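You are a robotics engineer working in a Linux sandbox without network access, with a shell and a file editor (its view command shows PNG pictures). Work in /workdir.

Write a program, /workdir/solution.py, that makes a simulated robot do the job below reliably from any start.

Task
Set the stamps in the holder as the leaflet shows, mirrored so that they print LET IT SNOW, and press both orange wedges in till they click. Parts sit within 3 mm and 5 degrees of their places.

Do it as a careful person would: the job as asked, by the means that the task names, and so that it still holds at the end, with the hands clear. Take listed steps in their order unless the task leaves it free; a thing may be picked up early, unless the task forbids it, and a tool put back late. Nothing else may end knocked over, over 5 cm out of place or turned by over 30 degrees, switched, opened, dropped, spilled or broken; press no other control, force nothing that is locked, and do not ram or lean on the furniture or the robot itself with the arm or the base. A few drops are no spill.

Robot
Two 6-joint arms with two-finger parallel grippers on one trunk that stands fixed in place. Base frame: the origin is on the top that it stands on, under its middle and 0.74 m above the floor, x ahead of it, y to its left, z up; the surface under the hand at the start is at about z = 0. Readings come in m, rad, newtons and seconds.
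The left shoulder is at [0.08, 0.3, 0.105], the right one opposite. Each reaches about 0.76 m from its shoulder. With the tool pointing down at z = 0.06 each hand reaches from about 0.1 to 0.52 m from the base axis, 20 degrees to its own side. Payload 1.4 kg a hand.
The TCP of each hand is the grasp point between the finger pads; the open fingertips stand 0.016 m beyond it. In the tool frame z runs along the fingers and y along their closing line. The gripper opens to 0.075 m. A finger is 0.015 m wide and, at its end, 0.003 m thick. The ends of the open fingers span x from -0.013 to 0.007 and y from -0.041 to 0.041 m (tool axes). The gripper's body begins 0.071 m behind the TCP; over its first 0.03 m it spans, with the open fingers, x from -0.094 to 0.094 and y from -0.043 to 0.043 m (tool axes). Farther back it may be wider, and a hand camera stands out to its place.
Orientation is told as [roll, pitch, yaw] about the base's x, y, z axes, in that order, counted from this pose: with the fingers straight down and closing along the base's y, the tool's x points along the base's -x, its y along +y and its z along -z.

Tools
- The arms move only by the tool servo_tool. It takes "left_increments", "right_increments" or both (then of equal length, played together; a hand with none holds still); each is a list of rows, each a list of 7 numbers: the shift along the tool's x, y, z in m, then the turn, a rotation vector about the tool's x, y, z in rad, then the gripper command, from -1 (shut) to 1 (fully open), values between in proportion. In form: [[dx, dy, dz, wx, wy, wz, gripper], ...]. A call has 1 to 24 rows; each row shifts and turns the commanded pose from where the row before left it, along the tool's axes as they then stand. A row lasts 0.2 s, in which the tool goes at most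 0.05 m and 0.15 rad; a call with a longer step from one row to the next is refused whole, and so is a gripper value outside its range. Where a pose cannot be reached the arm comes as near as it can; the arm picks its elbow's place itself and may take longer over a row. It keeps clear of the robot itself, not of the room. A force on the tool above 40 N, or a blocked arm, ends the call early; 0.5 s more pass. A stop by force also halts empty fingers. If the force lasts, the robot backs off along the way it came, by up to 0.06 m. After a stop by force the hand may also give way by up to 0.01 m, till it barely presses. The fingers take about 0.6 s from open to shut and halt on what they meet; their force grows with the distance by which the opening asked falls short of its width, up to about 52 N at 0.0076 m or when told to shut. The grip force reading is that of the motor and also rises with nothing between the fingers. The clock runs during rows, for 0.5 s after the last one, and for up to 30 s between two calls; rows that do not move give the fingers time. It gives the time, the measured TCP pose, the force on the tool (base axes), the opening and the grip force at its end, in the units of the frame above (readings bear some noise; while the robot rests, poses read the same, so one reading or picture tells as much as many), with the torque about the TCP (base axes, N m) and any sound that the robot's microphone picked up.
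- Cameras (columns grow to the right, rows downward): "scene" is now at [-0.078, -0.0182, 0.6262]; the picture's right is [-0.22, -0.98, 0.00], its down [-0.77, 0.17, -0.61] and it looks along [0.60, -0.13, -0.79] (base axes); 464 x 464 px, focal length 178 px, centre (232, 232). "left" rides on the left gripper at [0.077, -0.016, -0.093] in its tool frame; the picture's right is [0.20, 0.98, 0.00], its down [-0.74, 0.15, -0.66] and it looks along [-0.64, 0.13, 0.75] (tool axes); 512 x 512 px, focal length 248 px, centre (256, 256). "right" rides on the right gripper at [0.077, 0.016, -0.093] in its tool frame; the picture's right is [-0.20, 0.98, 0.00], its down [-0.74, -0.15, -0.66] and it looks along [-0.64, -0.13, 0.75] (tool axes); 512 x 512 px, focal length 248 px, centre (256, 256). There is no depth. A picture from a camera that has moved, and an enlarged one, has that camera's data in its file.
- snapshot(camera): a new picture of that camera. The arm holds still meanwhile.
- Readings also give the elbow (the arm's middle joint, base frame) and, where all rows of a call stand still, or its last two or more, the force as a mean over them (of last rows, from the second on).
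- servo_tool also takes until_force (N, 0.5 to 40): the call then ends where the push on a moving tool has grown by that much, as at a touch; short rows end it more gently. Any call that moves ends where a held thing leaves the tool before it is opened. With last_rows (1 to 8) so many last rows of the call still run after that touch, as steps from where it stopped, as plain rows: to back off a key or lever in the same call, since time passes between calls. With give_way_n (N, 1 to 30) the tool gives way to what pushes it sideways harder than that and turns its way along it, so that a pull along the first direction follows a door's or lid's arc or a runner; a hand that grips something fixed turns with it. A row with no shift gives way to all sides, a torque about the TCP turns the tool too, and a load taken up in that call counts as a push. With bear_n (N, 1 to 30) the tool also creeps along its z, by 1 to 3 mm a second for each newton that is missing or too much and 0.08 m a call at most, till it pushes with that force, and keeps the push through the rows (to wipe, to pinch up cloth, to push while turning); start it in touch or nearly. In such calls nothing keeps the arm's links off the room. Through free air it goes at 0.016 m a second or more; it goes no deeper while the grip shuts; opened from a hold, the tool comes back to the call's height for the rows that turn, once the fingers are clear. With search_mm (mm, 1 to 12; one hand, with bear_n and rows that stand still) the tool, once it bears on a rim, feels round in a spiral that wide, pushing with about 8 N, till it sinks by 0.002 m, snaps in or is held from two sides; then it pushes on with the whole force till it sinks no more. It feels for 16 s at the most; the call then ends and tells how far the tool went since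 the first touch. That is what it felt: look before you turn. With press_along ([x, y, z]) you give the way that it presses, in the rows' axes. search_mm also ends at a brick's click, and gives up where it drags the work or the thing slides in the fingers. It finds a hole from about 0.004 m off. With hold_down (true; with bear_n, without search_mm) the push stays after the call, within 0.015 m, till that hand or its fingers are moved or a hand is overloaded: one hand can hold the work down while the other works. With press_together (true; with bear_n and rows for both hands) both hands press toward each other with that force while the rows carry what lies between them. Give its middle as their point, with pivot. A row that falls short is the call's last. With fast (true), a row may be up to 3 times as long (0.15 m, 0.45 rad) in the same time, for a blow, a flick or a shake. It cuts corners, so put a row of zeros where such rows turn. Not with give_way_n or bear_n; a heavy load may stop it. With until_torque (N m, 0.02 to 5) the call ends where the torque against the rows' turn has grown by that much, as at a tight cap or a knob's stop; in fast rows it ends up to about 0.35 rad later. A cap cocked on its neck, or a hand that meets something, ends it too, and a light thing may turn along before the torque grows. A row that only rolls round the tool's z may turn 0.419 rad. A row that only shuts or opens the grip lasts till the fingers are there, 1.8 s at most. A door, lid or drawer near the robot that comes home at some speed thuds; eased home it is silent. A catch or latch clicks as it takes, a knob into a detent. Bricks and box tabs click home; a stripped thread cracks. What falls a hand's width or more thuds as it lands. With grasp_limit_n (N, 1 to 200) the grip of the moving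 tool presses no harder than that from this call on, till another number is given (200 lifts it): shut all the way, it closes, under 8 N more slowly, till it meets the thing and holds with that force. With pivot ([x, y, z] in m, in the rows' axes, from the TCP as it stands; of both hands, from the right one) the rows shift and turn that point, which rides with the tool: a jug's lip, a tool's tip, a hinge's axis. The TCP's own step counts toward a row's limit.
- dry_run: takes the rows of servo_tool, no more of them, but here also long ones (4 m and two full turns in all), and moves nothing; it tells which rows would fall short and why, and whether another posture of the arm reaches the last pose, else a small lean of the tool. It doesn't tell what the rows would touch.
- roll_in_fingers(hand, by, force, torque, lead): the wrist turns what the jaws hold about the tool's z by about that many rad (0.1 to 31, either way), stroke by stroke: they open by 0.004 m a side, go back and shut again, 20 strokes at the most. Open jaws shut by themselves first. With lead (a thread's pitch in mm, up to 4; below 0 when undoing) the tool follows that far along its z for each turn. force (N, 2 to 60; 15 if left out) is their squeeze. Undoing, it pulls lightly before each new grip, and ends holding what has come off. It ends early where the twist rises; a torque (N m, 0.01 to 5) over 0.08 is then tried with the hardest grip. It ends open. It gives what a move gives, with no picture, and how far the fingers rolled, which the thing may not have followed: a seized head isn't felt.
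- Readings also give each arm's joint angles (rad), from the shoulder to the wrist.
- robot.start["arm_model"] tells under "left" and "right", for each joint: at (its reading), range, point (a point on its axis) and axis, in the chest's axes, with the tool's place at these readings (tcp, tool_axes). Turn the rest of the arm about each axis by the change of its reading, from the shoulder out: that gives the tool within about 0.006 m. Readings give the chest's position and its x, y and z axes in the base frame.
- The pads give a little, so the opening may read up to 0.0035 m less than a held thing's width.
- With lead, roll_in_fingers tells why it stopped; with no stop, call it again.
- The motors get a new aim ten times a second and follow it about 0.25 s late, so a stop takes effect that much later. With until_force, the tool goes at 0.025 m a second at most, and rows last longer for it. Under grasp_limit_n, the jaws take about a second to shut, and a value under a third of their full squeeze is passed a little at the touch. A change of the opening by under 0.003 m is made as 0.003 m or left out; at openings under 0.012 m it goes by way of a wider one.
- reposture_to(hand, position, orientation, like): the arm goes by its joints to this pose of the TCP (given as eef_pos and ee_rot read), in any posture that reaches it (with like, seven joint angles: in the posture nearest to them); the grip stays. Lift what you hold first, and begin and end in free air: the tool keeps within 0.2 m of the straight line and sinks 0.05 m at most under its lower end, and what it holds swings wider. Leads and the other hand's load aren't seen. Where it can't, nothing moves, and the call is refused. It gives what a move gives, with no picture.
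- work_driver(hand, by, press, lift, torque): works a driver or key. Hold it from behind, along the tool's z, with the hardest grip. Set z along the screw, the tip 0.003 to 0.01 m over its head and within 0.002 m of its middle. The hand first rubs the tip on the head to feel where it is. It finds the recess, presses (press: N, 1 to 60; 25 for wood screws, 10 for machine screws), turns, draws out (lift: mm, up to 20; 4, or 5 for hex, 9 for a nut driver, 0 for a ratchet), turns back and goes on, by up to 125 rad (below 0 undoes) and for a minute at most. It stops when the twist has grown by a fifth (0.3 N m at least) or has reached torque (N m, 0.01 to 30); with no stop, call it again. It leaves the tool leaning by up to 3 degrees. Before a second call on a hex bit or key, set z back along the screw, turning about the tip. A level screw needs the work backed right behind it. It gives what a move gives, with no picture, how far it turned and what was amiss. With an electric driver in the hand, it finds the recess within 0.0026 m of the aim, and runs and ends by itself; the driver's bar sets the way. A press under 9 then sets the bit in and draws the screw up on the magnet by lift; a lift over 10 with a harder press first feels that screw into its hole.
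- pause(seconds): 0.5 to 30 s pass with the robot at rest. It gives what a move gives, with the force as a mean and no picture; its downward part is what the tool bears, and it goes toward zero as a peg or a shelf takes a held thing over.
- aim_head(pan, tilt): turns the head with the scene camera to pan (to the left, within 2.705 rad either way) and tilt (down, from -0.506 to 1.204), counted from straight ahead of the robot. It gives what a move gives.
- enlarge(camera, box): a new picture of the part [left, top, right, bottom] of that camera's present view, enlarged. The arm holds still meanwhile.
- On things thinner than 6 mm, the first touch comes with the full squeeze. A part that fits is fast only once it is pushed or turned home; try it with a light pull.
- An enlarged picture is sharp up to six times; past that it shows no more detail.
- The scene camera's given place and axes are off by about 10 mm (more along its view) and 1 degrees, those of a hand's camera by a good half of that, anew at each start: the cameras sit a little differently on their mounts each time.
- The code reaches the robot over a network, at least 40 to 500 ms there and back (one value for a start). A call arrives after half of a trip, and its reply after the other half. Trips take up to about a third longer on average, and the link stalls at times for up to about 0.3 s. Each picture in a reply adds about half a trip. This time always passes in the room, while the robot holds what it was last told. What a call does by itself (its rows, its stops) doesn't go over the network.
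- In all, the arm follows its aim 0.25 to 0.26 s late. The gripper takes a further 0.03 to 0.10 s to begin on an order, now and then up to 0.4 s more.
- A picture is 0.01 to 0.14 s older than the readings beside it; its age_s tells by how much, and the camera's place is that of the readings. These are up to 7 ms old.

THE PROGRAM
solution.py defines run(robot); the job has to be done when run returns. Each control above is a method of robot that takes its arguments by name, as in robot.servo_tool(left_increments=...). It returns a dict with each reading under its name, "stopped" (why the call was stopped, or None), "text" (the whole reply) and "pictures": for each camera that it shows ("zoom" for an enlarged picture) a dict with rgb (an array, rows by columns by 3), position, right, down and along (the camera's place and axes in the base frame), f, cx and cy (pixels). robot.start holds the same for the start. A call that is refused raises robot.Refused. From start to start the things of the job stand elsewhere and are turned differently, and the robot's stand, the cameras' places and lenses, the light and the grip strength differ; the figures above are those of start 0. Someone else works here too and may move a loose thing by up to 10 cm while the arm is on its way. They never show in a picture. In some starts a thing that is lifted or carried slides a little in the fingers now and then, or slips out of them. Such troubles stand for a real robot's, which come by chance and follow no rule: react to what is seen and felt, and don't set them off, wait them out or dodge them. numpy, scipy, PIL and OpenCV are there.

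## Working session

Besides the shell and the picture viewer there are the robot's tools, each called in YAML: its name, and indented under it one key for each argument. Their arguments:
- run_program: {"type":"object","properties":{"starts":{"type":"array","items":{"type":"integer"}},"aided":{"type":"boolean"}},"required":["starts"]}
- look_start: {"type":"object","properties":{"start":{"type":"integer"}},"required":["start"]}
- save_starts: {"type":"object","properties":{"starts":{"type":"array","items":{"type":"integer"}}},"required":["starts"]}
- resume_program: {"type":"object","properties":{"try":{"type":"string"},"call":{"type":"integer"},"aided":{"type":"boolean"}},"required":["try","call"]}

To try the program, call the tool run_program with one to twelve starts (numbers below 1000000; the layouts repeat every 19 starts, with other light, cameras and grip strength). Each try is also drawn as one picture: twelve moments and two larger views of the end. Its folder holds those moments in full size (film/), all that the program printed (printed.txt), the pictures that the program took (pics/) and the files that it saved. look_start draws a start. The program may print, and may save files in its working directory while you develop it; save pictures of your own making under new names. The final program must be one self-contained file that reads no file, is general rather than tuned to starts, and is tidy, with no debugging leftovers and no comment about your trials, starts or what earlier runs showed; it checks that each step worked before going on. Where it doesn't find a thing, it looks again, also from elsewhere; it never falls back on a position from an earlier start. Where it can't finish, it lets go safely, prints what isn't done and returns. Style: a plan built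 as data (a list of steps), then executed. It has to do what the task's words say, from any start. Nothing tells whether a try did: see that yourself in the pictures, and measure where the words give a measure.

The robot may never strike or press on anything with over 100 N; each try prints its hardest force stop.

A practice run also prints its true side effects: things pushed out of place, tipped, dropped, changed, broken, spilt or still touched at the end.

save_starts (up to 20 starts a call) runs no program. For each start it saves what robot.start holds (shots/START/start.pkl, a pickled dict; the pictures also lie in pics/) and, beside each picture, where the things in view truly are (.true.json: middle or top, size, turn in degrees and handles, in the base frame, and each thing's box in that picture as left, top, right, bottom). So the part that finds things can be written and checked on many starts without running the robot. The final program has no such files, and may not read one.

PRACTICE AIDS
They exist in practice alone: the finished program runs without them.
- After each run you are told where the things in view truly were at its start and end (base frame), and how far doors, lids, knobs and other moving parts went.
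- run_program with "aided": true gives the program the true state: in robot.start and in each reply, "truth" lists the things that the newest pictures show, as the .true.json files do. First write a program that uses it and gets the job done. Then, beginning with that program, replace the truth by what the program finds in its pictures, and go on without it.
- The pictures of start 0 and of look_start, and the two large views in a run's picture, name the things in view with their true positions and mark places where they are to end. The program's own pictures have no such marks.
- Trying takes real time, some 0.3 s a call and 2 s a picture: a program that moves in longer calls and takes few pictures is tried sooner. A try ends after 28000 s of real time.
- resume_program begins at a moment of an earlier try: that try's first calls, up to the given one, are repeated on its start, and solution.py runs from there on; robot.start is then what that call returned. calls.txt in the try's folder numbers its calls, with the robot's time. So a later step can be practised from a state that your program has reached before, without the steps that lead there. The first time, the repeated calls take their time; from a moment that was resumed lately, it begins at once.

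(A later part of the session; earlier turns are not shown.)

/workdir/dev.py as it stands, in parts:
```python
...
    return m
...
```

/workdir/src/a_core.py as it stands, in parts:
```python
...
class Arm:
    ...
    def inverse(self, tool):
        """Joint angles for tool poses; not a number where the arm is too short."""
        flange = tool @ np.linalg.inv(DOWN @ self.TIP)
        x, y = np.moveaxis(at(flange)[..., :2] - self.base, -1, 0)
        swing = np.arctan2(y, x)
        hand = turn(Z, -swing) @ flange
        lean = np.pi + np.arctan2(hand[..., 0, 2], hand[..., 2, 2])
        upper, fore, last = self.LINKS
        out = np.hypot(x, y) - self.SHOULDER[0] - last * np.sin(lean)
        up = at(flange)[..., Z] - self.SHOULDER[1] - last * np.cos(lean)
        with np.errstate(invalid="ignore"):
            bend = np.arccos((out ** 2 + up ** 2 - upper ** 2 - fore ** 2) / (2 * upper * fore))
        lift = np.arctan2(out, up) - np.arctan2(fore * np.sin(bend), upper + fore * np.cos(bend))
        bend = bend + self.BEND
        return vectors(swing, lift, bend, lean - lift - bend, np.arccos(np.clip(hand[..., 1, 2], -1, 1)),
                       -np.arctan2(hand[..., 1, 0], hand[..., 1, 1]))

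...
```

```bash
        if surprise @ trust @ surprise > 50:
            return False
        self.state, self.cover = state, self.cover - gain @ slope @ self.cover
        for arm in self.arms:
            arm.errors = self.errors(arm, state)
        return True

    def saw_holder(self, arm, joints, holder_in_camera):
        def misfit(state):
            errors = self.errors(arm, state)
            seen = arm.tool(joints, errors) @ arm.eye(errors) @ holder_in_camera
            return step_between(self.holder(state), seen) / np.repeat([0.9 * MM, 0.25 * DEG], 3)
        return self.update(misfit)

    def saw_fingertips(self, arm, tips, slopes):
        """Take in the directions, as x / z and y / z in the camera's frame, of the two fingertips."""
        def misfit(state):
            seen = carry(np.linalg.inv(arm.eye(self.errors(arm, state))), tips)
            return (seen[..., :2] / seen[..., 2:] - slopes).reshape(len(state), -1) / 0.003
        return self.update(misfit)

    def loosen_holder(self, distance, angle):
        self.cover[-3:, -3:] += np.diag([distance, distance, angle]) ** 2


E
cat > b_vision.py <<'E'
# ---------------------------------------------------------------------------- shapes of the kit

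class Solid:
    """A convex part, given by rectangular sections (half x, half y, z) in mm."""

    SPACING = 1.5 * MM

    def __init__(self, sections, rests, relief=0.0):
        self.corners = np.vstack([rectangle(*section) for section in sections]) * MM
        self.rests = rests
        hull = ConvexHull(self.corners)
        samples = []
        for i, others in enumerate(hull.neighbors):
            for j in others[others > i]:
                normals = hull.equations[[i, j], :3]
                if normals[0] @ normals[1] < 0.999:
                    a, b = self.corners[np.intersect1d(hull.simplices[i], hull.simplices[j])]
                    for point in polyline([a, b], self.SPACING)[1:-1]:
                        samples.append([point, unit(b - a), *normals])
        self.points, self.along, *self.normals = np.moveaxis(np.array(samples), 1, 0)
        top = self.corners[-4:] * [0.9, 0.9, 1] + [0, 0, relief]
        self.envelope = np.vstack([self.corners, top])

    def edges(self, view, pose):
        """The outline, and the creases within it, as the view shows them."""
        sight = carry(np.linalg.inv(pose), at(view.place)[None]) - self.points
        first, second = ((normal * unit(sight)).sum(1) for normal in self.normals)
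        outline, crease = first * second < 0, np.minimum(first, second) > 0.15
        outward = np.where((first > second)[:, None], self.normals[1], self.normals[0])
        return [(self.points[outline], self.along[outline], outward[outline], view.warmth, False),
                (self.points[crease], self.along[crease], outward[crease], view.light, True)]

    def rest_height(self, pose):
        """How high the middle stands over the lowest corner."""
        return -(pose[..., Z, :3] @ self.envelope.T).min(-1)


class Rim:
    """The outer edge of the holder's top."""

    SPACING = 3 * MM

    def __init__(self):
        corners = rectangle(*HOLDER_HALF)
        sides = [(polyline([a, b], self.SPACING)[1:-1], unit(b - a))
                 for a, b in zip(corners, np.roll(corners, -1, 0))]
        self.points = np.vstack([points for points, _ in sides])
        self.along = np.vstack([0 * points + along for points, along in sides])

    def edges(self, view, pose):
        open_to_view = view.sample(view.hidden, carry(pose, self.points)) < 0.1
        along = self.along[open_to_view]
        return [(self.points[open_to_view], along, np.cross(along, [0, 0, 1]), view.metal, False)]


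def spun(poses, count, span=2 * np.pi):
    return (turn(Z, np.arange(count) * span / count)[:, None] @ np.array(poses)).reshape(-1, 4, 4)


STAMP_SOLID = Solid(
    [(10.5, 10.5, -12), (12, 12, -10.5), (12, 12, 10.9), (10.9, 10.9, 12)],
    np.vstack([spun(FACES[:1], 9, np.pi / 2),
               spun([turn(X, 22 * DEG), turn(X, 25 * DEG) @ turn(Z, 45 * DEG), turn(X, 42 * DEG)], 24)]),
    RELIEF)
WEDGE_SOLID = Solid(
    [(10.65, 5.25, -11.7), (12, 9.15, -3.7), (12, 9.15, 10.6), (10.9, 8.05, 11.7)],
    np.vstack([spun(FACES[[1, 3]], 30), spun(FACES[[0, 5]], 15, np.pi)]))
RIM = Rim()

# The raised faces as seen from above, in mm to the right and toward the back: half width and pen strokes.
ROUND = vectors(np.cos(np.arange(25) * np.pi / 12), np.sin(np.arange(25) * np.pi / 12))
GLYPHS = {
    "L": (6.5, [[(4.7, 9), (4.7, -7.3), (-7, -7.3)]]),
    "E": (6.7, [[(-7, 7.3), (4.9, 7.3), (4.9, -7.3), (-7, -7.3)], [(4.9, 0.2), (-4.5, 0.2)]]),
    "T": (7.7, [[(-8, 7.3), (8, 7.3)], [(0, 7.3), (0, -9)]]),
    "I": (2.0, [[(0, 9), (0, -9)]]),
    "N": (7.4, [[(-5.8, 9), (-5.8, -9), (5.8, 9), (5.8, -9)]]),
    "W": (10.4, [[(-8.8, 9), (-4.6, -9), (0, 9), (4.6, -9), (8.8, 9)]]),
    "O": (9.0, [ROUND * (6.7, 7.5)]),
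    "S": (8.0, [[(-4.9, 5.6), (-4.1, 6.8), (-2.2, 7.6), (0.2, 7.7), (3, 7.2), (4.8, 5.6), (5, 3.6), (3.6, 1.7),
                 (0.2, 0.5), (-3.4, -0.5), (-5.4, -2.3), (-5.6, -4.4), (-4.2, -6.6), (-1.4, -7.5),
                 (1.8, -7.4), (4.5, -6.3), (5.4, -4.9)]]),
    "*": (11.0, [[tip, -tip] for tip in 8.4 * ROUND[0:12:4]] + [4.4 * ROUND]),
}
NAMES = list(GLYPHS)
REVERSIBLE = ("I", "N", "O", "*", WEDGE)
GLYPH_CELL = 0.5 * MM


def glyph_picture(half_width, strokes):
    """A glyph over the stamp's x (rows) and y (columns)."""
    cells = (np.arange(44) - 21.5) * GLYPH_CELL / MM
    back, left = grid(cells, cells).T
    pen = (1.83, 1.48)
    line = np.vstack([polyline(stroke, 0.2) for stroke in strokes])
    distance = cKDTree(line / pen).query(vectors(-left, back) / pen)[0]
    inside = np.minimum.reduce([(1 - distance) * 1.65, half_width - abs(left), 8.9 - abs(back)])
    return np.clip(0.5 + inside / 0.7, 0, 1).reshape(44, 44).astype(np.float32)


GLYPH_PICTURES = {name: glyph_picture(*glyph) for name, glyph in GLYPHS.items()}


# ---------------------------------------------------------------------------- pictures

def white_balance(pictures):
    """Gains that give the board its known green."""
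    pixels = np.vstack([cv2.blur(picture["rgb"], (3, 3)).reshape(-1, 3) for picture in pictures]) + 1.0
    red, green, blue = np.log(pixels).T
    board = (green - red > 0.3) & (green - blue > 0.1) & (red - blue > -0.7) & (pixels[:, 1] > 35)
    if board.sum() < 300:
        return None
    return np.float32([np.exp(np.median((green - red)[board]) - 0.54), 1,
                       np.exp(np.median((green - blue)[board]) - 0.15)])


class View:
    """A picture, its camera's pose and what its colours tell."""

    def __init__(self, picture, place, gains):
        self.place, self.focal = place, picture["f"]
        self.centre = np.array([picture["cx"], picture["cy"]], float)
        self.size = np.array(picture["rgb"].shape[1::-1])
        rgb = cv2.GaussianBlur(picture["rgb"] * gains, (0, 0), 0.7)
        red, green, blue = cv2.split(np.log(rgb + 8))
        self.light = np.log(rgb.mean(2) + 8)
        self.green = (green - red > 0.2) & (green - blue > 0.05) & (red - blue > -0.6)
        self.teal = (red - blue < -0.5) & (green - blue < 0.08)
        self.dark = (rgb.max(2) < 50) & (green - red < 0.15)
        self.warm = (red - blue > 0.11) & (rgb[..., 0] - rgb[..., 2] > 9) & (green - red < 0.12)
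        self.orange = (green - blue > 0.35) & (red - green > 0.2)
        self.red_ink = np.clip((red - green - 0.25) / 0.3, 0, 1) * (green - blue < 0.3)
        self.teal_ink = np.clip((blue - red - 0.05) / 0.4, 0, 1)
        self.parts = self.fill_parts()
        inner = cv2.erode(self.parts, disc(2)) > 0
        self.warmth = np.where(inner, 1, np.clip(red - blue, -0.25, 0.22) / 0.22).astype(np.float32)
        self.metal = np.sqrt(rgb[..., 0] / 25)
        self.hidden = np.float32(cv2.dilate(cv2.morphologyEx(np.uint8(self.dark) | self.parts, cv2.MORPH_OPEN,
                                                             disc(2)), disc(2)))

    def fill_parts(self):
        """Wood, red and orange, together with the labels and snowflakes that they enclose."""
        warm = np.uint8(self.warm)
        near = cv2.morphologyEx(warm, cv2.MORPH_CLOSE, disc(2))
        flakes = np.uint8(self.teal) & cv2.morphologyEx(warm, cv2.MORPH_CLOSE, disc(2 + self.focal / 80))
        outlines = cv2.findContours(near | flakes, cv2.RETR_EXTERNAL, cv2.CHAIN_APPROX_SIMPLE)[0]
        filled = cv2.drawContours(0 * warm, outlines, -1, 1, cv2.FILLED)
        return cv2.morphologyEx(filled & np.uint8(~self.green | (near | flakes > 0)), cv2.MORPH_OPEN, disc(1))

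    def pixels(self, points):
        local = (points - at(self.place)) @ self.place[:3, :3]
        return self.centre + self.focal * local[..., :2] / np.maximum(local[..., 2:], 1e-4)

    def scale(self, point):
        """Pixels per metre at a point."""
        return self.focal / np.maximum((point - at(self.place)) @ self.place[:3, Z], 0.02)

    def point_at(self, pixels, height):
        """Where the rays through these pixels reach a height."""
        ray = vectors(*np.moveaxis((pixels - self.centre) / self.focal, -1, 0), 1) @ self.place[:3, :3].T
        return at(self.place) + ray * ((height - self.place[Z, 3]) / np.minimum(ray[..., Z:], -1e-3))

    def within(self, pixels, margin=0):
        return ((pixels > margin) & (pixels < self.size - margin)).all(-1)

    @staticmethod
    def read(image, pixels):
        if not pixels.size:
            return np.zeros(pixels.shape[:-1], np.float32)
        where = np.float32(np.clip(pixels, -9, 9999) - 0.5).reshape(len(pixels), -1, 2)
        return cv2.remap(np.float32(image), where, None, cv2.INTER_LINEAR).reshape(pixels.shape[:-1])

    def sample(self, image, points):
        return self.read(image, self.pixels(points))

    def flatten(self, image, frame, shape, cell):
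        """The image as it lies on a frame's plane, with x down the rows and y along them."""
        xs, ys = ((np.arange(n) - (n - 1) / 2) * cell for n in shape)
        return self.sample(image, carry(frame, grid(xs, ys, [0])).reshape(*shape, 3))

    def cover(self, points):
        """A mask of the outline round some points."""
        outline = cv2.convexHull(np.int32(np.clip(self.pixels(points), -9999, 9999)))
        return cv2.fillConvexPoly(np.zeros(self.size[::-1], np.uint8), outline, 1)

    def trace(self, pose, points, along, outward, image, either_way, reach):
        """Find edges near a shape's points: the pixel, the normal there and whether each is distinct."""
        here = self.pixels(carry(pose, points))
        tangent = unit(self.pixels(carry(pose, points + 1e-4 * along)) - here)
        normal = tangent[:, ::-1] * [1, -1]
        normal *= np.sign(((self.pixels(carry(pose, points + 1e-4 * outward)) - here) * normal).sum(1))[:, None]
        blur = max(0.7, reach / 8)
        steps = np.arange(-reach - 3 * blur, reach + 3 * blur, blur / 2)
        across = here[:, None] + steps[:, None] * normal[:, None]
        profile = sum(self.read(image, across + k * tangent[:, None]) for k in (-1, 0, 1)) / 3
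        fall = -5 * gaussian_filter1d(profile, 2, axis=1, order=1)
        fall = 2 * abs(fall) if either_way else fall
        peak = (fall >= np.roll(fall, 1, 1)) & (fall > np.roll(fall, -1, 1)) & (abs(steps) < reach)
        best = (np.minimum(fall, 1) * peak * (1 - 0.4 * abs(steps) / reach)).argmax(1).clip(1, len(steps) - 2)
        rows = np.arange(len(best))
        before, top, after = (fall[rows, best + k] for k in (-1, 0, 1))
        offset = steps[best] + blur / 4 * np.clip((before - after) / np.minimum(before - 2 * top + after, -1e-6), -1, 1)
        found = here + offset[:, None] * normal
        return found, normal, peak[rows, best] & (top > 0.15) & self.within(found, 4)

    def fit(self, shape, start, spread, reaches, axes=None):
        """Draw a shape onto the edges in the picture.

        spread: how far it may shift along and turn about the axes.  reaches: how far each round
        looks for the edges.  Returns the pose and, for each kind of edge, the share that fits.
        """
        frame = moved_to(np.eye(4) if axes is None else axes, at(start))
        own, scale, change = np.linalg.inv(frame) @ start, self.scale(at(start)), np.eye(4)
        prior = np.diag(np.asarray(spread, float) ** -2)
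        for reach in reaches:
            pose = frame @ change @ own
            groups = shape.edges(self, pose)
            traced = [(group[0], *self.trace(pose, *group, max(reach * scale, 1.8))) for group in groups]
            points, found, normal, good = (np.concatenate(column) for column in zip(*traced))
            kinds = np.repeat(np.arange(len(groups)), [len(group[0]) for group in groups])
            weight = good * np.where(kinds == 0, 1, 0.5 * (reach < 1.2 * MM)) * shape.SPACING / STAMP_SIDE
            facing = unit(np.c_[normal, -((found - self.centre) * normal).sum(1) / self.focal])
            facing = facing @ self.place[:3, :3].T @ frame[:3, :3]
            eye = carry(np.linalg.inv(frame), at(self.place)[None])
            tolerance = max(reach / 3, 0.35 / scale)
            for _ in range(4):
                now = carry(change @ own, points)
                miss = ((eye - now) * facing).sum(1)
                slope = np.c_[facing, np.cross(now, facing)]
                pull = slope.T * weight / (1 + (miss / tolerance) ** 2) ** 2 / (tolerance / 2) ** 2
                change = twist(np.linalg.solve(pull @ slope + prior,
                                               pull @ miss - prior @ step_between(np.eye(4), change))) @ change
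        fits = good * np.exp(-0.5 * (miss / tolerance) ** 2)
        return frame @ change @ own, [fits[kinds == k].sum() / max((kinds == k).sum(), 20) for k in range(len(groups))]

    def find_holder(self):
        """The holder's pose wherever it stands on the board, with either long side at the back."""
        cell, shape = 4 * MM, (190, 380)
        frame = shift(0.3, 0, HOLDER_TOP)
        grey = np.where(self.green, -1, np.where(self.hidden > 0, 0, 1))
        plan = self.flatten(grey, frame, shape, cell)
        cells = grid(*[(np.arange(67) - 33) * cell] * 2, [0])
        best = (0, None)
        for yaw in turn(Z, np.arange(-90, 90, 4) * DEG):
            beyond = (abs(carry(yaw.T, cells)[:, :2]) - HOLDER_HALF).max(1).reshape(67, 67)
            inside, around = beyond < 0, (beyond > 0) & (beyond < 18 * MM)
            score = cv2.filter2D(plan, -1, inside / inside.sum() - around / around.sum())
            if score.max() > best[0]:
                where = (np.unravel_index(score.argmax(), shape) - (np.array(shape) - 1) / 2) * cell
                best = (score.max(), frame @ shift(*where, 0) @ yaw)
        dbg("find_holder", best[0])
        if best[0] < 0.9:
            return None
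        pose, (share,) = self.fit(RIM, best[1], np.repeat([20 * MM, 4 * DEG], 3),
                                  np.array([12, 8, 5, 3, 1.5, 0.8, 0.8]) * MM)
        dbg("rim share", share)
        return pose if share > 0.6 else None

    def find_fingertips(self, tool, tips):
        """The directions of the two fingers' tips in the camera's frame, or None."""
        slopes = []
        for tip in carry(tool, tips):
            guess = self.pixels(tip)
            up = unit(self.pixels(tip + 0.01 * tool[:3, Z]) - guess)
            reach = 14 * MM * self.scale(tip)
            across, along = np.arange(-reach, reach, 0.25), np.arange(-2 * reach, reach, 0.25)
            patch = guess + along[:, None, None] * up + across[:, None] * (up[::-1] * [1, -1])
            shade = self.read(np.exp(self.light), patch)
            finger, ground = np.percentile(shade, [8, 45])
            labels = cv2.connectedComponents(np.uint8(shade < (finger + ground) / 2))[1]
            body = labels == np.bincount(labels[0], labels[0] > 0).argmax()
            rows = np.flatnonzero(body.any(1))
            if ground < 1.35 * finger or not reach < rows[-1] / 4 < 2.9 * reach:
                return None
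            end = patch[rows[-1], np.flatnonzero(body[rows[-1] - 5])].mean(0)
            slopes.append((end - self.centre) / self.focal)
        return np.array(slopes)

    def blobs(self, mask):
        """Where patches of the mask lie that are about as large as a part, or a few."""
        _, _, stats, middles = cv2.connectedComponentsWithStats(mask)
        points = self.point_at(middles[1:] + 0.5, 20 * MM)
        share = stats[1:, cv2.CC_STAT_AREA] / (self.scale(points) * STAMP_SIDE) ** 2
        return points[(share > 0.35) & (share < 10)]

    def outline_matches(self, mask, solid, point, rests):
        """For each way of resting, where near the point the solid's outline fits the mask best, and how well."""
        cell, span, half = 1.25 * MM, 36, 22
        sight = unit(point - at(self.place))
        first = unit(np.cross(sight, self.place[:3, Y]))
        frame = shift(point)
        frame[:3, :3] = np.array([first, np.cross(sight, first), sight]).T
        plan = self.flatten(mask, frame, (2 * span + 1,) * 2, cell)
        distance = norm(point - at(self.place))
        corners = carry(rests, solid.corners) @ frame[:3, :3]
        corners = corners[..., 1::-1] * distance / (distance + corners[..., 2:]) / cell + half
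        scores, places = [], []
        for outline in corners:
            inside = np.zeros((2 * half + 1,) * 2, np.uint8)
            cv2.fillConvexPoly(inside, cv2.convexHull(np.int32(outline * 16)), 1, shift=4)
            around = cv2.dilate(inside, disc(2)) - inside
            inside = cv2.erode(inside, None)
            weights = np.float32(inside / inside.sum() * 2 - around / around.sum())
            _, score, _, (column, row) = cv2.minMaxLoc(cv2.matchTemplate(plan, weights, cv2.TM_CCORR))
            scores.append(score)
            places.append([row + half - span, column + half - span, 0])
        return np.array(scores), carry(frame, np.array(places) * cell)

    def find_part(self, mask, point, ground, hints):
        """The part that explains the mask near a point best: its solid, pose and how well it fits."""
        patch = self.cover(point + STAMP_SOLID.corners * 1.3) & mask
        orange = (patch & self.orange).sum() > 0.45 * patch.sum()
        solid = WEDGE_SOLID if orange else STAMP_SOLID
        own = mask & (cv2.dilate(np.uint8(self.orange), disc(2)) if orange else
                      1 - cv2.morphologyEx(np.uint8(self.orange), cv2.MORPH_OPEN, disc(3)))
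        known = [moved_to(part.pose, 0) for part in hints
                 if part.solid is solid and norm(at(part.pose) - point) < 15 * MM]
        rests = np.array(known + list(solid.rests))
        scores, places = self.outline_matches(own, solid, point, rests)
        flat = abs(rests[:, Z, :3]).max(1) > 0.999
        ranked = np.argsort(-scores - 0.04 * flat)
        best = (solid, None, 0)
        for i in dict.fromkeys([*range(len(known)), *ranked[:12 if orange else 4], ranked[flat[ranked]][0]]):
            height = ground(places[i]) + solid.rest_height(rests[i])
            start = moved_to(rests[i], self.point_at(self.pixels(places[i]), height))
            pose, shares = self.fit(solid, start, np.repeat([8 * MM, 15 * DEG], 3), np.array([4, 2.5, 1.5, 1, 1]) * MM)
            upright = apart(pose, level(pose))[1] < 7 * DEG
            if upright:
                pose, shares = self.fit(solid, level(pose), [4 * MM] * 3 + [1 * DEG, 1 * DEG, 9 * DEG], [MM, MM])
                pose = level(pose)
            score = shares[0] + 0.3 * shares[1] - 0.1 * (not upright) + 0.05 * (i < len(known))
            if score > best[2]:
                best = (solid, pose, score)
        return best

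    def inks(self, face, shape):
        """The red and the teal relief on a face, as seen straight on."""
        return [np.minimum.reduce([self.flatten(ink, face @ shift(0, 0, height), shape, GLYPH_CELL)
                                   for height in (0.2 * RELIEF, 0.6 * RELIEF, RELIEF)])
                for ink in (self.red_ink, self.teal_ink)]

    def read_face(self, face):
        """How like each glyph, at each quarter turn, the relief on a face is."""
        red, teal = self.inks(face, (52, 52))
        return np.array([[likeness(np.rot90(teal if name == "*" else red, -quarters), name).max()
                          for name in NAMES] for quarters in range(4)])


def likeness(ink, name):
    """For each place of a glyph within the ink, their overlap from 0 to 1."""
    ink, glyph = np.ascontiguousarray(ink, np.float32), GLYPH_PICTURES[name]
    total = cv2.matchTemplate(ink ** 2, np.ones_like(glyph), cv2.TM_CCORR)
    return 2 * cv2.matchTemplate(ink, glyph, cv2.TM_CCORR) / (total + (glyph ** 2).sum())


class Part:
    """A stamp or wedge: where it lies, and what has been read on each face of its body."""

    def __init__(self, solid, pose):
        self.solid, self.body, self.spin = solid, pose, np.eye(4)
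        self.name = WEDGE if solid is WEDGE_SOLID else None
        self.match, self.sight = np.zeros((6, 4, len(NAMES))), np.zeros(6)
        self.looks, self.seat = [], None

    @property
    def pose(self):
        return self.body @ self.spin

    def put(self, pose):
        self.body = pose @ self.spin.T

    def saw(self, view, pose):
        if self.solid is WEDGE_SOLID:
            self.body = nearest(pose @ HALF_TURNS, self.body)
            return
        body = nearest(pose @ CUBE_TURNS, self.body)
        distance, angle = apart(body, self.body)
        if distance > 12 * MM or angle > 25 * DEG:
            self.sight[:] = self.match[:] = 0
        self.body = body
        faces = body @ FACES @ shift(0, 0, STAMP_SIDE / 2)
        facing = (unit(at(view.place) - at(faces)) * faces[:, :3, Z]).sum(1)
        for i in np.flatnonzero(facing > np.maximum(0.7 * self.sight, 0.3)):
            self.match[i], self.sight[i] = view.read_face(faces[i]), facing[i]
        face, quarters, glyph = np.unravel_index(self.match.argmax(), self.match.shape)
        if self.match.max() > 0.72:
            self.name, self.spin = NAMES[glyph], CUBE_TURNS[4 * face + quarters]
        else:
            hidden = np.argmax(self.match.max((1, 2)) - self.sight + 0.1 * faces[:, Z, Z])
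            self.name, self.spin = None, FACES[hidden]


E
cd /workdir && cat > devhead.py <<'E'
import pickle as _pk, time as _tm
_notes = open("notes.txt", "w") if __name__ != "prog" else None
_calls = []
def dbg(*a):
    def f(v):
        if isinstance(v, (float, np.floating)): return "%.3f" % v
        if isinstance(v, np.ndarray): return np.array2string(v, precision=2, suppress_small=True, max_line_width=200)
        return str(v)
    print("[%d]" % len(_calls), *map(f, a), file=_notes, flush=True)
class _Logged:
    def __init__(s, r): s.r, s.start, s.Refused = r, r.start, r.Refused
    def __getattr__(s, name):
        def call(**k):
            try: out = getattr(s.r, name)(**k)
            except s.Refused as e:
                _calls.append((name, k, {"refused": str(e)})); dbg("REFUSED", e); raise
            _calls.append((name, k, out if "pictures" not in out else {**out, "pictures": {c: {**p, "rgb": cv2.imencode(".png", p["rgb"])[1]} for c, p in out["pictures"].items()}}))
            return out
        return call
_run = run
def run(robot):
    t = _tm.process_time()
    try: _run(_Logged(robot))
    finally:
        dbg("cpu", _tm.process_time() - t)
        _pk.dump((robot.start, _calls), open("log.pkl", "wb"))
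E
cat > mk.py <<'E'
import sys,glob,re
src=''.join(open(f).read() for f in sorted(glob.glob('/workdir/src/[a-e]_*.py')))
if len(sys.argv)>1 and sys.argv[1]=='final':
    src=''.join(l for l in src.splitlines(True) if not l.strip().startswith('dbg('))
else:
    for extra in sys.argv[1:]: src+='\n\n'+open(extra).read()
    src+='\n\n'+open('/workdir/devhead.py').read()
open('/workdir/solution.py','w').write(src)
E
cat > dev.py <<'E'
import glob,pickle,types,sys,numpy as np,cv2
np.set_printoptions(precision=2,suppress=True,linewidth=180)
def load(extra=(),quiet=False):
    m=types.ModuleType('prog')
    for f in sorted(glob.glob('/workdir/src/[a-e]_*.py'))+list(extra): exec(compile(open(f).read(),f,'exec'),m.__dict__)
    if not hasattr(m,'run'): m.run=None
    exec(open('/workdir/devhead.py').read(),m.__dict__)
    if quiet: m.dbg=lambda *a:None
    return m
def log(run):
    start,calls=pickle.load(open(glob.glob(f'/workdir/runs/{run}*/log.pkl')[0],'rb'))
    return start,calls
def unpack(r):
    if 'pictures' not in r: return r
    return {**r,'pictures':{c:{**p,'rgb':cv2.imdecode(p['rgb'],1)} for c,p in r['pictures'].items()}}
class End(BaseException): pass
class Replay:
    class Refused(Exception): pass
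    def __init__(s,run,m,stop=None): s.start,s.calls=log(run); s.i=0; s.m=m; s.stop=stop or len(s.calls)
    def __getattr__(s,name):
        def call(**k):
            if s.i>=s.stop: raise End('end of log')
            n,kk,r=s.calls[s.i]; s.i+=1; s.m._calls.append(0)
            if n!=name: raise End(f'diverged at {s.i}: {name} vs {n}')
            if 'refused' in r: raise s.Refused(r['refused'])
            return unpack(r)
        return call
def draw(m,view,rgb,solid,pose,col=(0,255,255),k=1):
    for g in solid.edges(view,pose):
        for u in view.pixels(m.carry(pose,g[0])): cv2.circle(rgb,(int(u[0]*k),int(u[1]*k)),1,col,-1)
def sheet(ims,cols,out,size=None):
    if size: ims=[cv2.resize(i,(size,size),interpolation=cv2.INTER_AREA) for i in ims]
    ims=list(ims)+[0*ims[0]]*(-len(ims)%cols)
    cv2.imwrite(out,np.vstack([np.hstack(ims[i:i+cols]) for i in range(0,len(ims),cols)])[...,::-1])
E
cat > t1.py <<'E'
from dev import *
import time,json
m=load();globals().update({k:v for k,v in m.__dict__.items() if k[0]!='_'})
st=pickle.load(open('shots/0/start.pkl','rb'))
for side in('left','right'):
    a=Arm(side,st);q=np.delete(st[side+'_joint angles'],2);T=reported_tool(st,side)
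    print(step_between(a.forward(q),T)*1e3,(a.inverse(T)-q)*1e3,at(a.mount)*1e3,a.misreading(q,a.errors)/DEG, step_between(a.tool(a.joints_for(T)),T)*1e3, at(a.forward(a.home)))
ims=[];m.dbg=lambda *a:None
things=json.load(open('shots/0/pics/000_scene.true.json'))['things']
for run in('004_start0','006_start0'):
    L=pickle.load(open(f'runs/{run}/log.pkl','rb'))
    z=[r['pictures']['zoom'] for nm,k,r in L if nm=='enlarge']
    for p in (z[:7] if run[2]=='4' else z[:17]):
        g=white_balance([p]);t=time.time();v=View(p,reported_camera(p),g)
        b=v.blobs(v.parts)
        if not len(b): continue
        b=b[np.argmin(norm(v.pixels(b)-256))]
        s,pose,sc=v.find_part(v.parts,b,lambda p:.008,[])
        P=Part(s,pose);P.saw(v,pose)
        th=min(things,key=lambda t:norm(np.array(t['centre'])-at(pose)))
        srt=np.sort(P.match.ravel())[::-1]
        print(P.name,'%.2f'%sc,at(pose)*1e3,'tilt %.0f'%(np.arccos(P.pose[2,2])/DEG),'yaw %.0f'%(np.arctan2(P.pose[1,0],P.pose[0,0])/DEG-90),th['name'],th['yaw'],srt[:5],'%.2fs'%(time.time()-t))
        im=p['rgb'].copy();draw(m,v,im,s,P.pose);ims.append(im)
sheet(ims,6,'pics/a.png',250)
E
python3 t1.py
```

```text
[ 0.72 -4.45 -0.34  7.79 -0.43 -8.  ] [ -7.36  -3.52   3.74  -0.65  -0.19 -15.36] [ 77.48 -16.56 -92.99] [ 0.    0.    0.   -0.23  0.    0.  ] [ 0.03 -1.33 -0.01  7.97  0.13  0.  ] [-0.11  0.54  0.24]
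[ 0.45  0.49  0.16 -0.18  1.55 -0.99] [ 1.33 -0.44  1.54  0.45  9.79  0.33] [ 77.29  16.38 -93.4 ] [ 0.    0.    0.   -0.23  0.    0.  ] [ 0.03  1.66 -0.01 -9.98  0.15 -0.  ] [-0.11 -0.54  0.24]
wedge 1.13 [ 355.02 -309.87   21.55] tilt 90 yaw -242 locking wedge -62.0 [0. 0. 0. 0. 0.] 0.21s
wedge 1.09 [ 354.29 -317.11   21.05] tilt 90 yaw -243 locking wedge -62.0 [0. 0. 0. 0. 0.] 0.19s
wedge 1.10 [ 352.34 -306.05   21.89] tilt 90 yaw -242 locking wedge -62.0 [0. 0. 0. 0. 0.] 0.21s
wedge 1.19 [ 343.26 -307.8    21.72] tilt 90 yaw -243 locking wedge -62.0 [0. 0. 0. 0. 0.] 0.21s
N 1.10 [ 367.42 -388.37   26.7 ] tilt 0 yaw -13 letter n stamp 168.0 [0.98 0.98 0.69 0.69 0.62] 0.16s
N 1.08 [ 365.13 -398.55   25.31] tilt 0 yaw -13 letter n stamp 168.0 [0.96 0.96 0.66 0.66 0.62] 0.15s
N 1.07 [ 359.89 -385.5    26.3 ] tilt nan yaw -13 letter n stamp 168.0 [0.96 0.96 0.67 0.67 0.62] 0.15s
L 1.11 [379.83 171.35  23.51] tilt 0 yaw -203 letter l stamp 159.0 [0.99 0.76 0.58 0.58 0.58] 0.16s
L 1.08 [370.48 171.99  21.61] tilt nan yaw -204 letter l stamp 159.0 [0.98 0.75 0.58 0.58 0.58] 0.13s
* 1.16 [306.05 117.8   24.33] tilt 0 yaw 15 snowflake peg stamp 18.0 [0.89 0.89 0.67 0.67 0.06] 0.16s
* 1.13 [296.74 120.9   21.36] tilt nan yaw -165 snowflake peg stamp 18.0 [0.83 0.83 0.61 0.61 0.  ] 0.13s
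T 1.06 [391.95  69.37  24.71] tilt 0 yaw -199 letter t stamp 164.0 [0.97 0.78 0.78 0.65 0.59] 0.15s
S 1.17 [309.3   61.43  25.44] tilt 0 yaw -238 letter s stamp 125.0 [0.97 0.92 0.77 0.75 0.69] 0.16s
S 1.09 [300.33  65.81  22.41] tilt 0 yaw -238 letter s stamp 125.0 [0.96 0.92 0.77 0.76 0.68] 0.13s
O 1.13 [200.95 131.01  26.23] tilt 0 yaw -187 letter o stamp 176.0 [0.96 0.96 0.91 0.91 0.69] 0.16s
O 1.10 [192.49 136.11  22.76] tilt 0 yaw -187 letter o stamp 176.0 [0.96 0.96 0.89 0.89 0.7 ] 0.13s
W 1.11 [431.66 -18.7   28.65] tilt 0 yaw -52 letter w stamp -51.0 [0.93 0.68 0.64 0.64 0.62] 0.16s
I 1.18 [ 263.54 -344.01   27.31] tilt nan yaw 36 letter i stamp 37.0 [0.99 0.99 0.79 0.79 0.41] 0.17s
I 1.12 [ 256.79 -341.22   28.24] tilt 0 yaw -144 letter i stamp 37.0 [0.99 0.99 0.79 0.79 0.41] 0.13s
* 1.12 [ 177.45 -292.06   28.15] tilt 0 yaw -14 snowflake peg stamp 167.0 [0.82 0.82 0.6  0.6  0.  ] 0.13s
wedge 1.15 [ 354.35 -309.68   22.06] tilt 90 yaw -243 locking wedge -62.0 [0. 0. 0. 0. 0.] 0.20s
wedge 1.14 [ 346.55 -305.6    23.2 ] tilt 90 yaw -243 locking wedge -62.0 [0. 0. 0. 0. 0.] 0.21s/workdir/t1.py:22: RuntimeWarning: invalid value encountered in arccos
  print(P.name,'%.2f'%sc,at(pose)*1e3,'tilt %.0f'%(np.arccos(P.pose[2,2])/DEG),'yaw %.0f'%(np.arctan2(P.pose[1,0],P.pose[0,0])/DEG-90),th['name'],th['yaw'],srt[:5],'%.2fs'%(time.time()-t))
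```

```bash
cd /workdir && sed -i 's/np.arccos(np.clip(hand\[..., 1, 2\], -1, 1))/np.arccos(np.clip(-hand[..., 1, 2], -1, 1))/' src/a_core.py && python3 t1.py 2>/dev/null | head -2; python3 - <<'E'
import pickle
s=pickle.load(open('/workdir/shots/0/start.pkl','rb'))
print(s['arm_model']['left']['axis'],s['arm_model']['left']['range'])
L=pickle.load(open('/workdir/runs/006_start0/log.pkl','rb'))
for n in('snapshot','enlarge','servo_tool'):
    r=[r for nm,k,r in L if nm==n][0]; print(n,list(r), r['text'][:600]); 
    if r.get('pictures'): print({k:v for k,v in list(r['pictures'].values())[0].items() if k!='rgb'})
E
```

```text
[ 0.72 -4.45 -0.34  7.79 -0.43 -8.  ] [ -7.36  -3.52   3.74  -0.65   7.78 -15.36] [ 77.48 -16.56 -92.99] [ 0.    0.    0.   -0.23  0.    0.  ] [ 0.01  0.   -0.   -0.    0.06 -0.  ] [-0.11  0.54  0.24]
[ 0.45  0.49  0.16 -0.18  1.55 -0.99] [ 1.33 -0.44  1.54  0.45 -0.19  0.33] [ 77.29  16.38 -93.4 ] [ 0.    0.    0.   -0.23  0.    0.  ] [ 0.01 -0.   -0.    0.    0.06  0.  ] [-0.11 -0.54  0.24]
[[0.0, 0.0, -1.0], [0.0042, 1.0, 0.0], [0.0, 0.0, 0.0], [0.0042, 1.0, 0.0], [0.0042, 1.0, 0.0], [1.0, -0.0042, 0.0015], [-0.0015, 0.0041, 1.0]] [[-2.58309, 3.01942], [-1.53589, 2.05949], [0.0, 0.0], [0.03491, 3.05433], [-1.53589, 1.53589], [0.03491, 3.10669], [-2.05949, 2.05949]]
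snapshot ['stopped', 'text', 'taken', 'truth', 'pictures'] taken
{'position': array([0.3033, 0.1761, 0.1688]), 'right': array([ 0.2036,  0.9784, -0.0361]), 'down': array([ 0.6252, -0.1015,  0.7739]), 'along': array([ 0.7535, -0.1802, -0.6324]), 'f': 248.4, 'cx': 256.0, 'cy': 256.0, 'age_s': 0.037}
enlarge ['stopped', 'text', '4.27 times; it has an f, cx and cy of its own', 'truth', 'pictures'] 4.27 times; it has an f, cx and cy of its own
{'position': array([0.3033, 0.1761, 0.1688]), 'right': array([ 0.2036,  0.9784, -0.0361]), 'down': array([ 0.6252, -0.1015,  0.7739]), 'along': array([ 0.7535, -0.1802, -0.6323]), 'f': 1059.6, 'cx': 200.5, 'cy': 729.6, 'age_s': 0.02}
servo_tool ['stopped', 'text', 't', 'left_eef_pos', 'left_ee_rot', 'left_wrist_force', 'left_moment', 'left_gripper_width', 'left_finger_force', 'left_joint angles', 'left_elbow', 'right_eef_pos', 'right_ee_rot', 'right_wrist_force', 'right_moment', 'right_gripper_width', 'right_finger_force', 'right_joint angles', 'right_elbow', "left joints allow a turn about the tool's z of", 'chest position', 'chest axes', 'head pan, tilt', 'truth', 'pictures'] t: 1.6
left_eef_pos: [0.3943, 0.1547, 0.0906]
left_ee_rot: [-0.005, -0.173, -0.407]
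left_wrist_force: [-3.0, 1.8, -1.2]
left_moment: [-0.02, 0.02, 0.02]
left_gripper_width: 0.075
left_finger_force: 0.0
left_joint angles: [0.408, 0.367, 0.0, 1.51, 1.093, 1.567, 0.002]
left_elbow: [0.1651, 0.2541, 0.3509]
right_eef_pos: [0.3981, -0.2974, 0.131]
right_ee_rot: [0.005, -0.001, -0.005]
right_wrist_force: [-0.2, -0.2, 0.5]
right_moment: [-0.02, 0.01, 0.0]
right_gripper_width: 0.075
right_finger_force: 0.0
right_joint angles: [0.003, 0.433, 0.0, 1.271, 1.435, 1.566, 0.009]
right_elbow: [0.191, -0.299,
```

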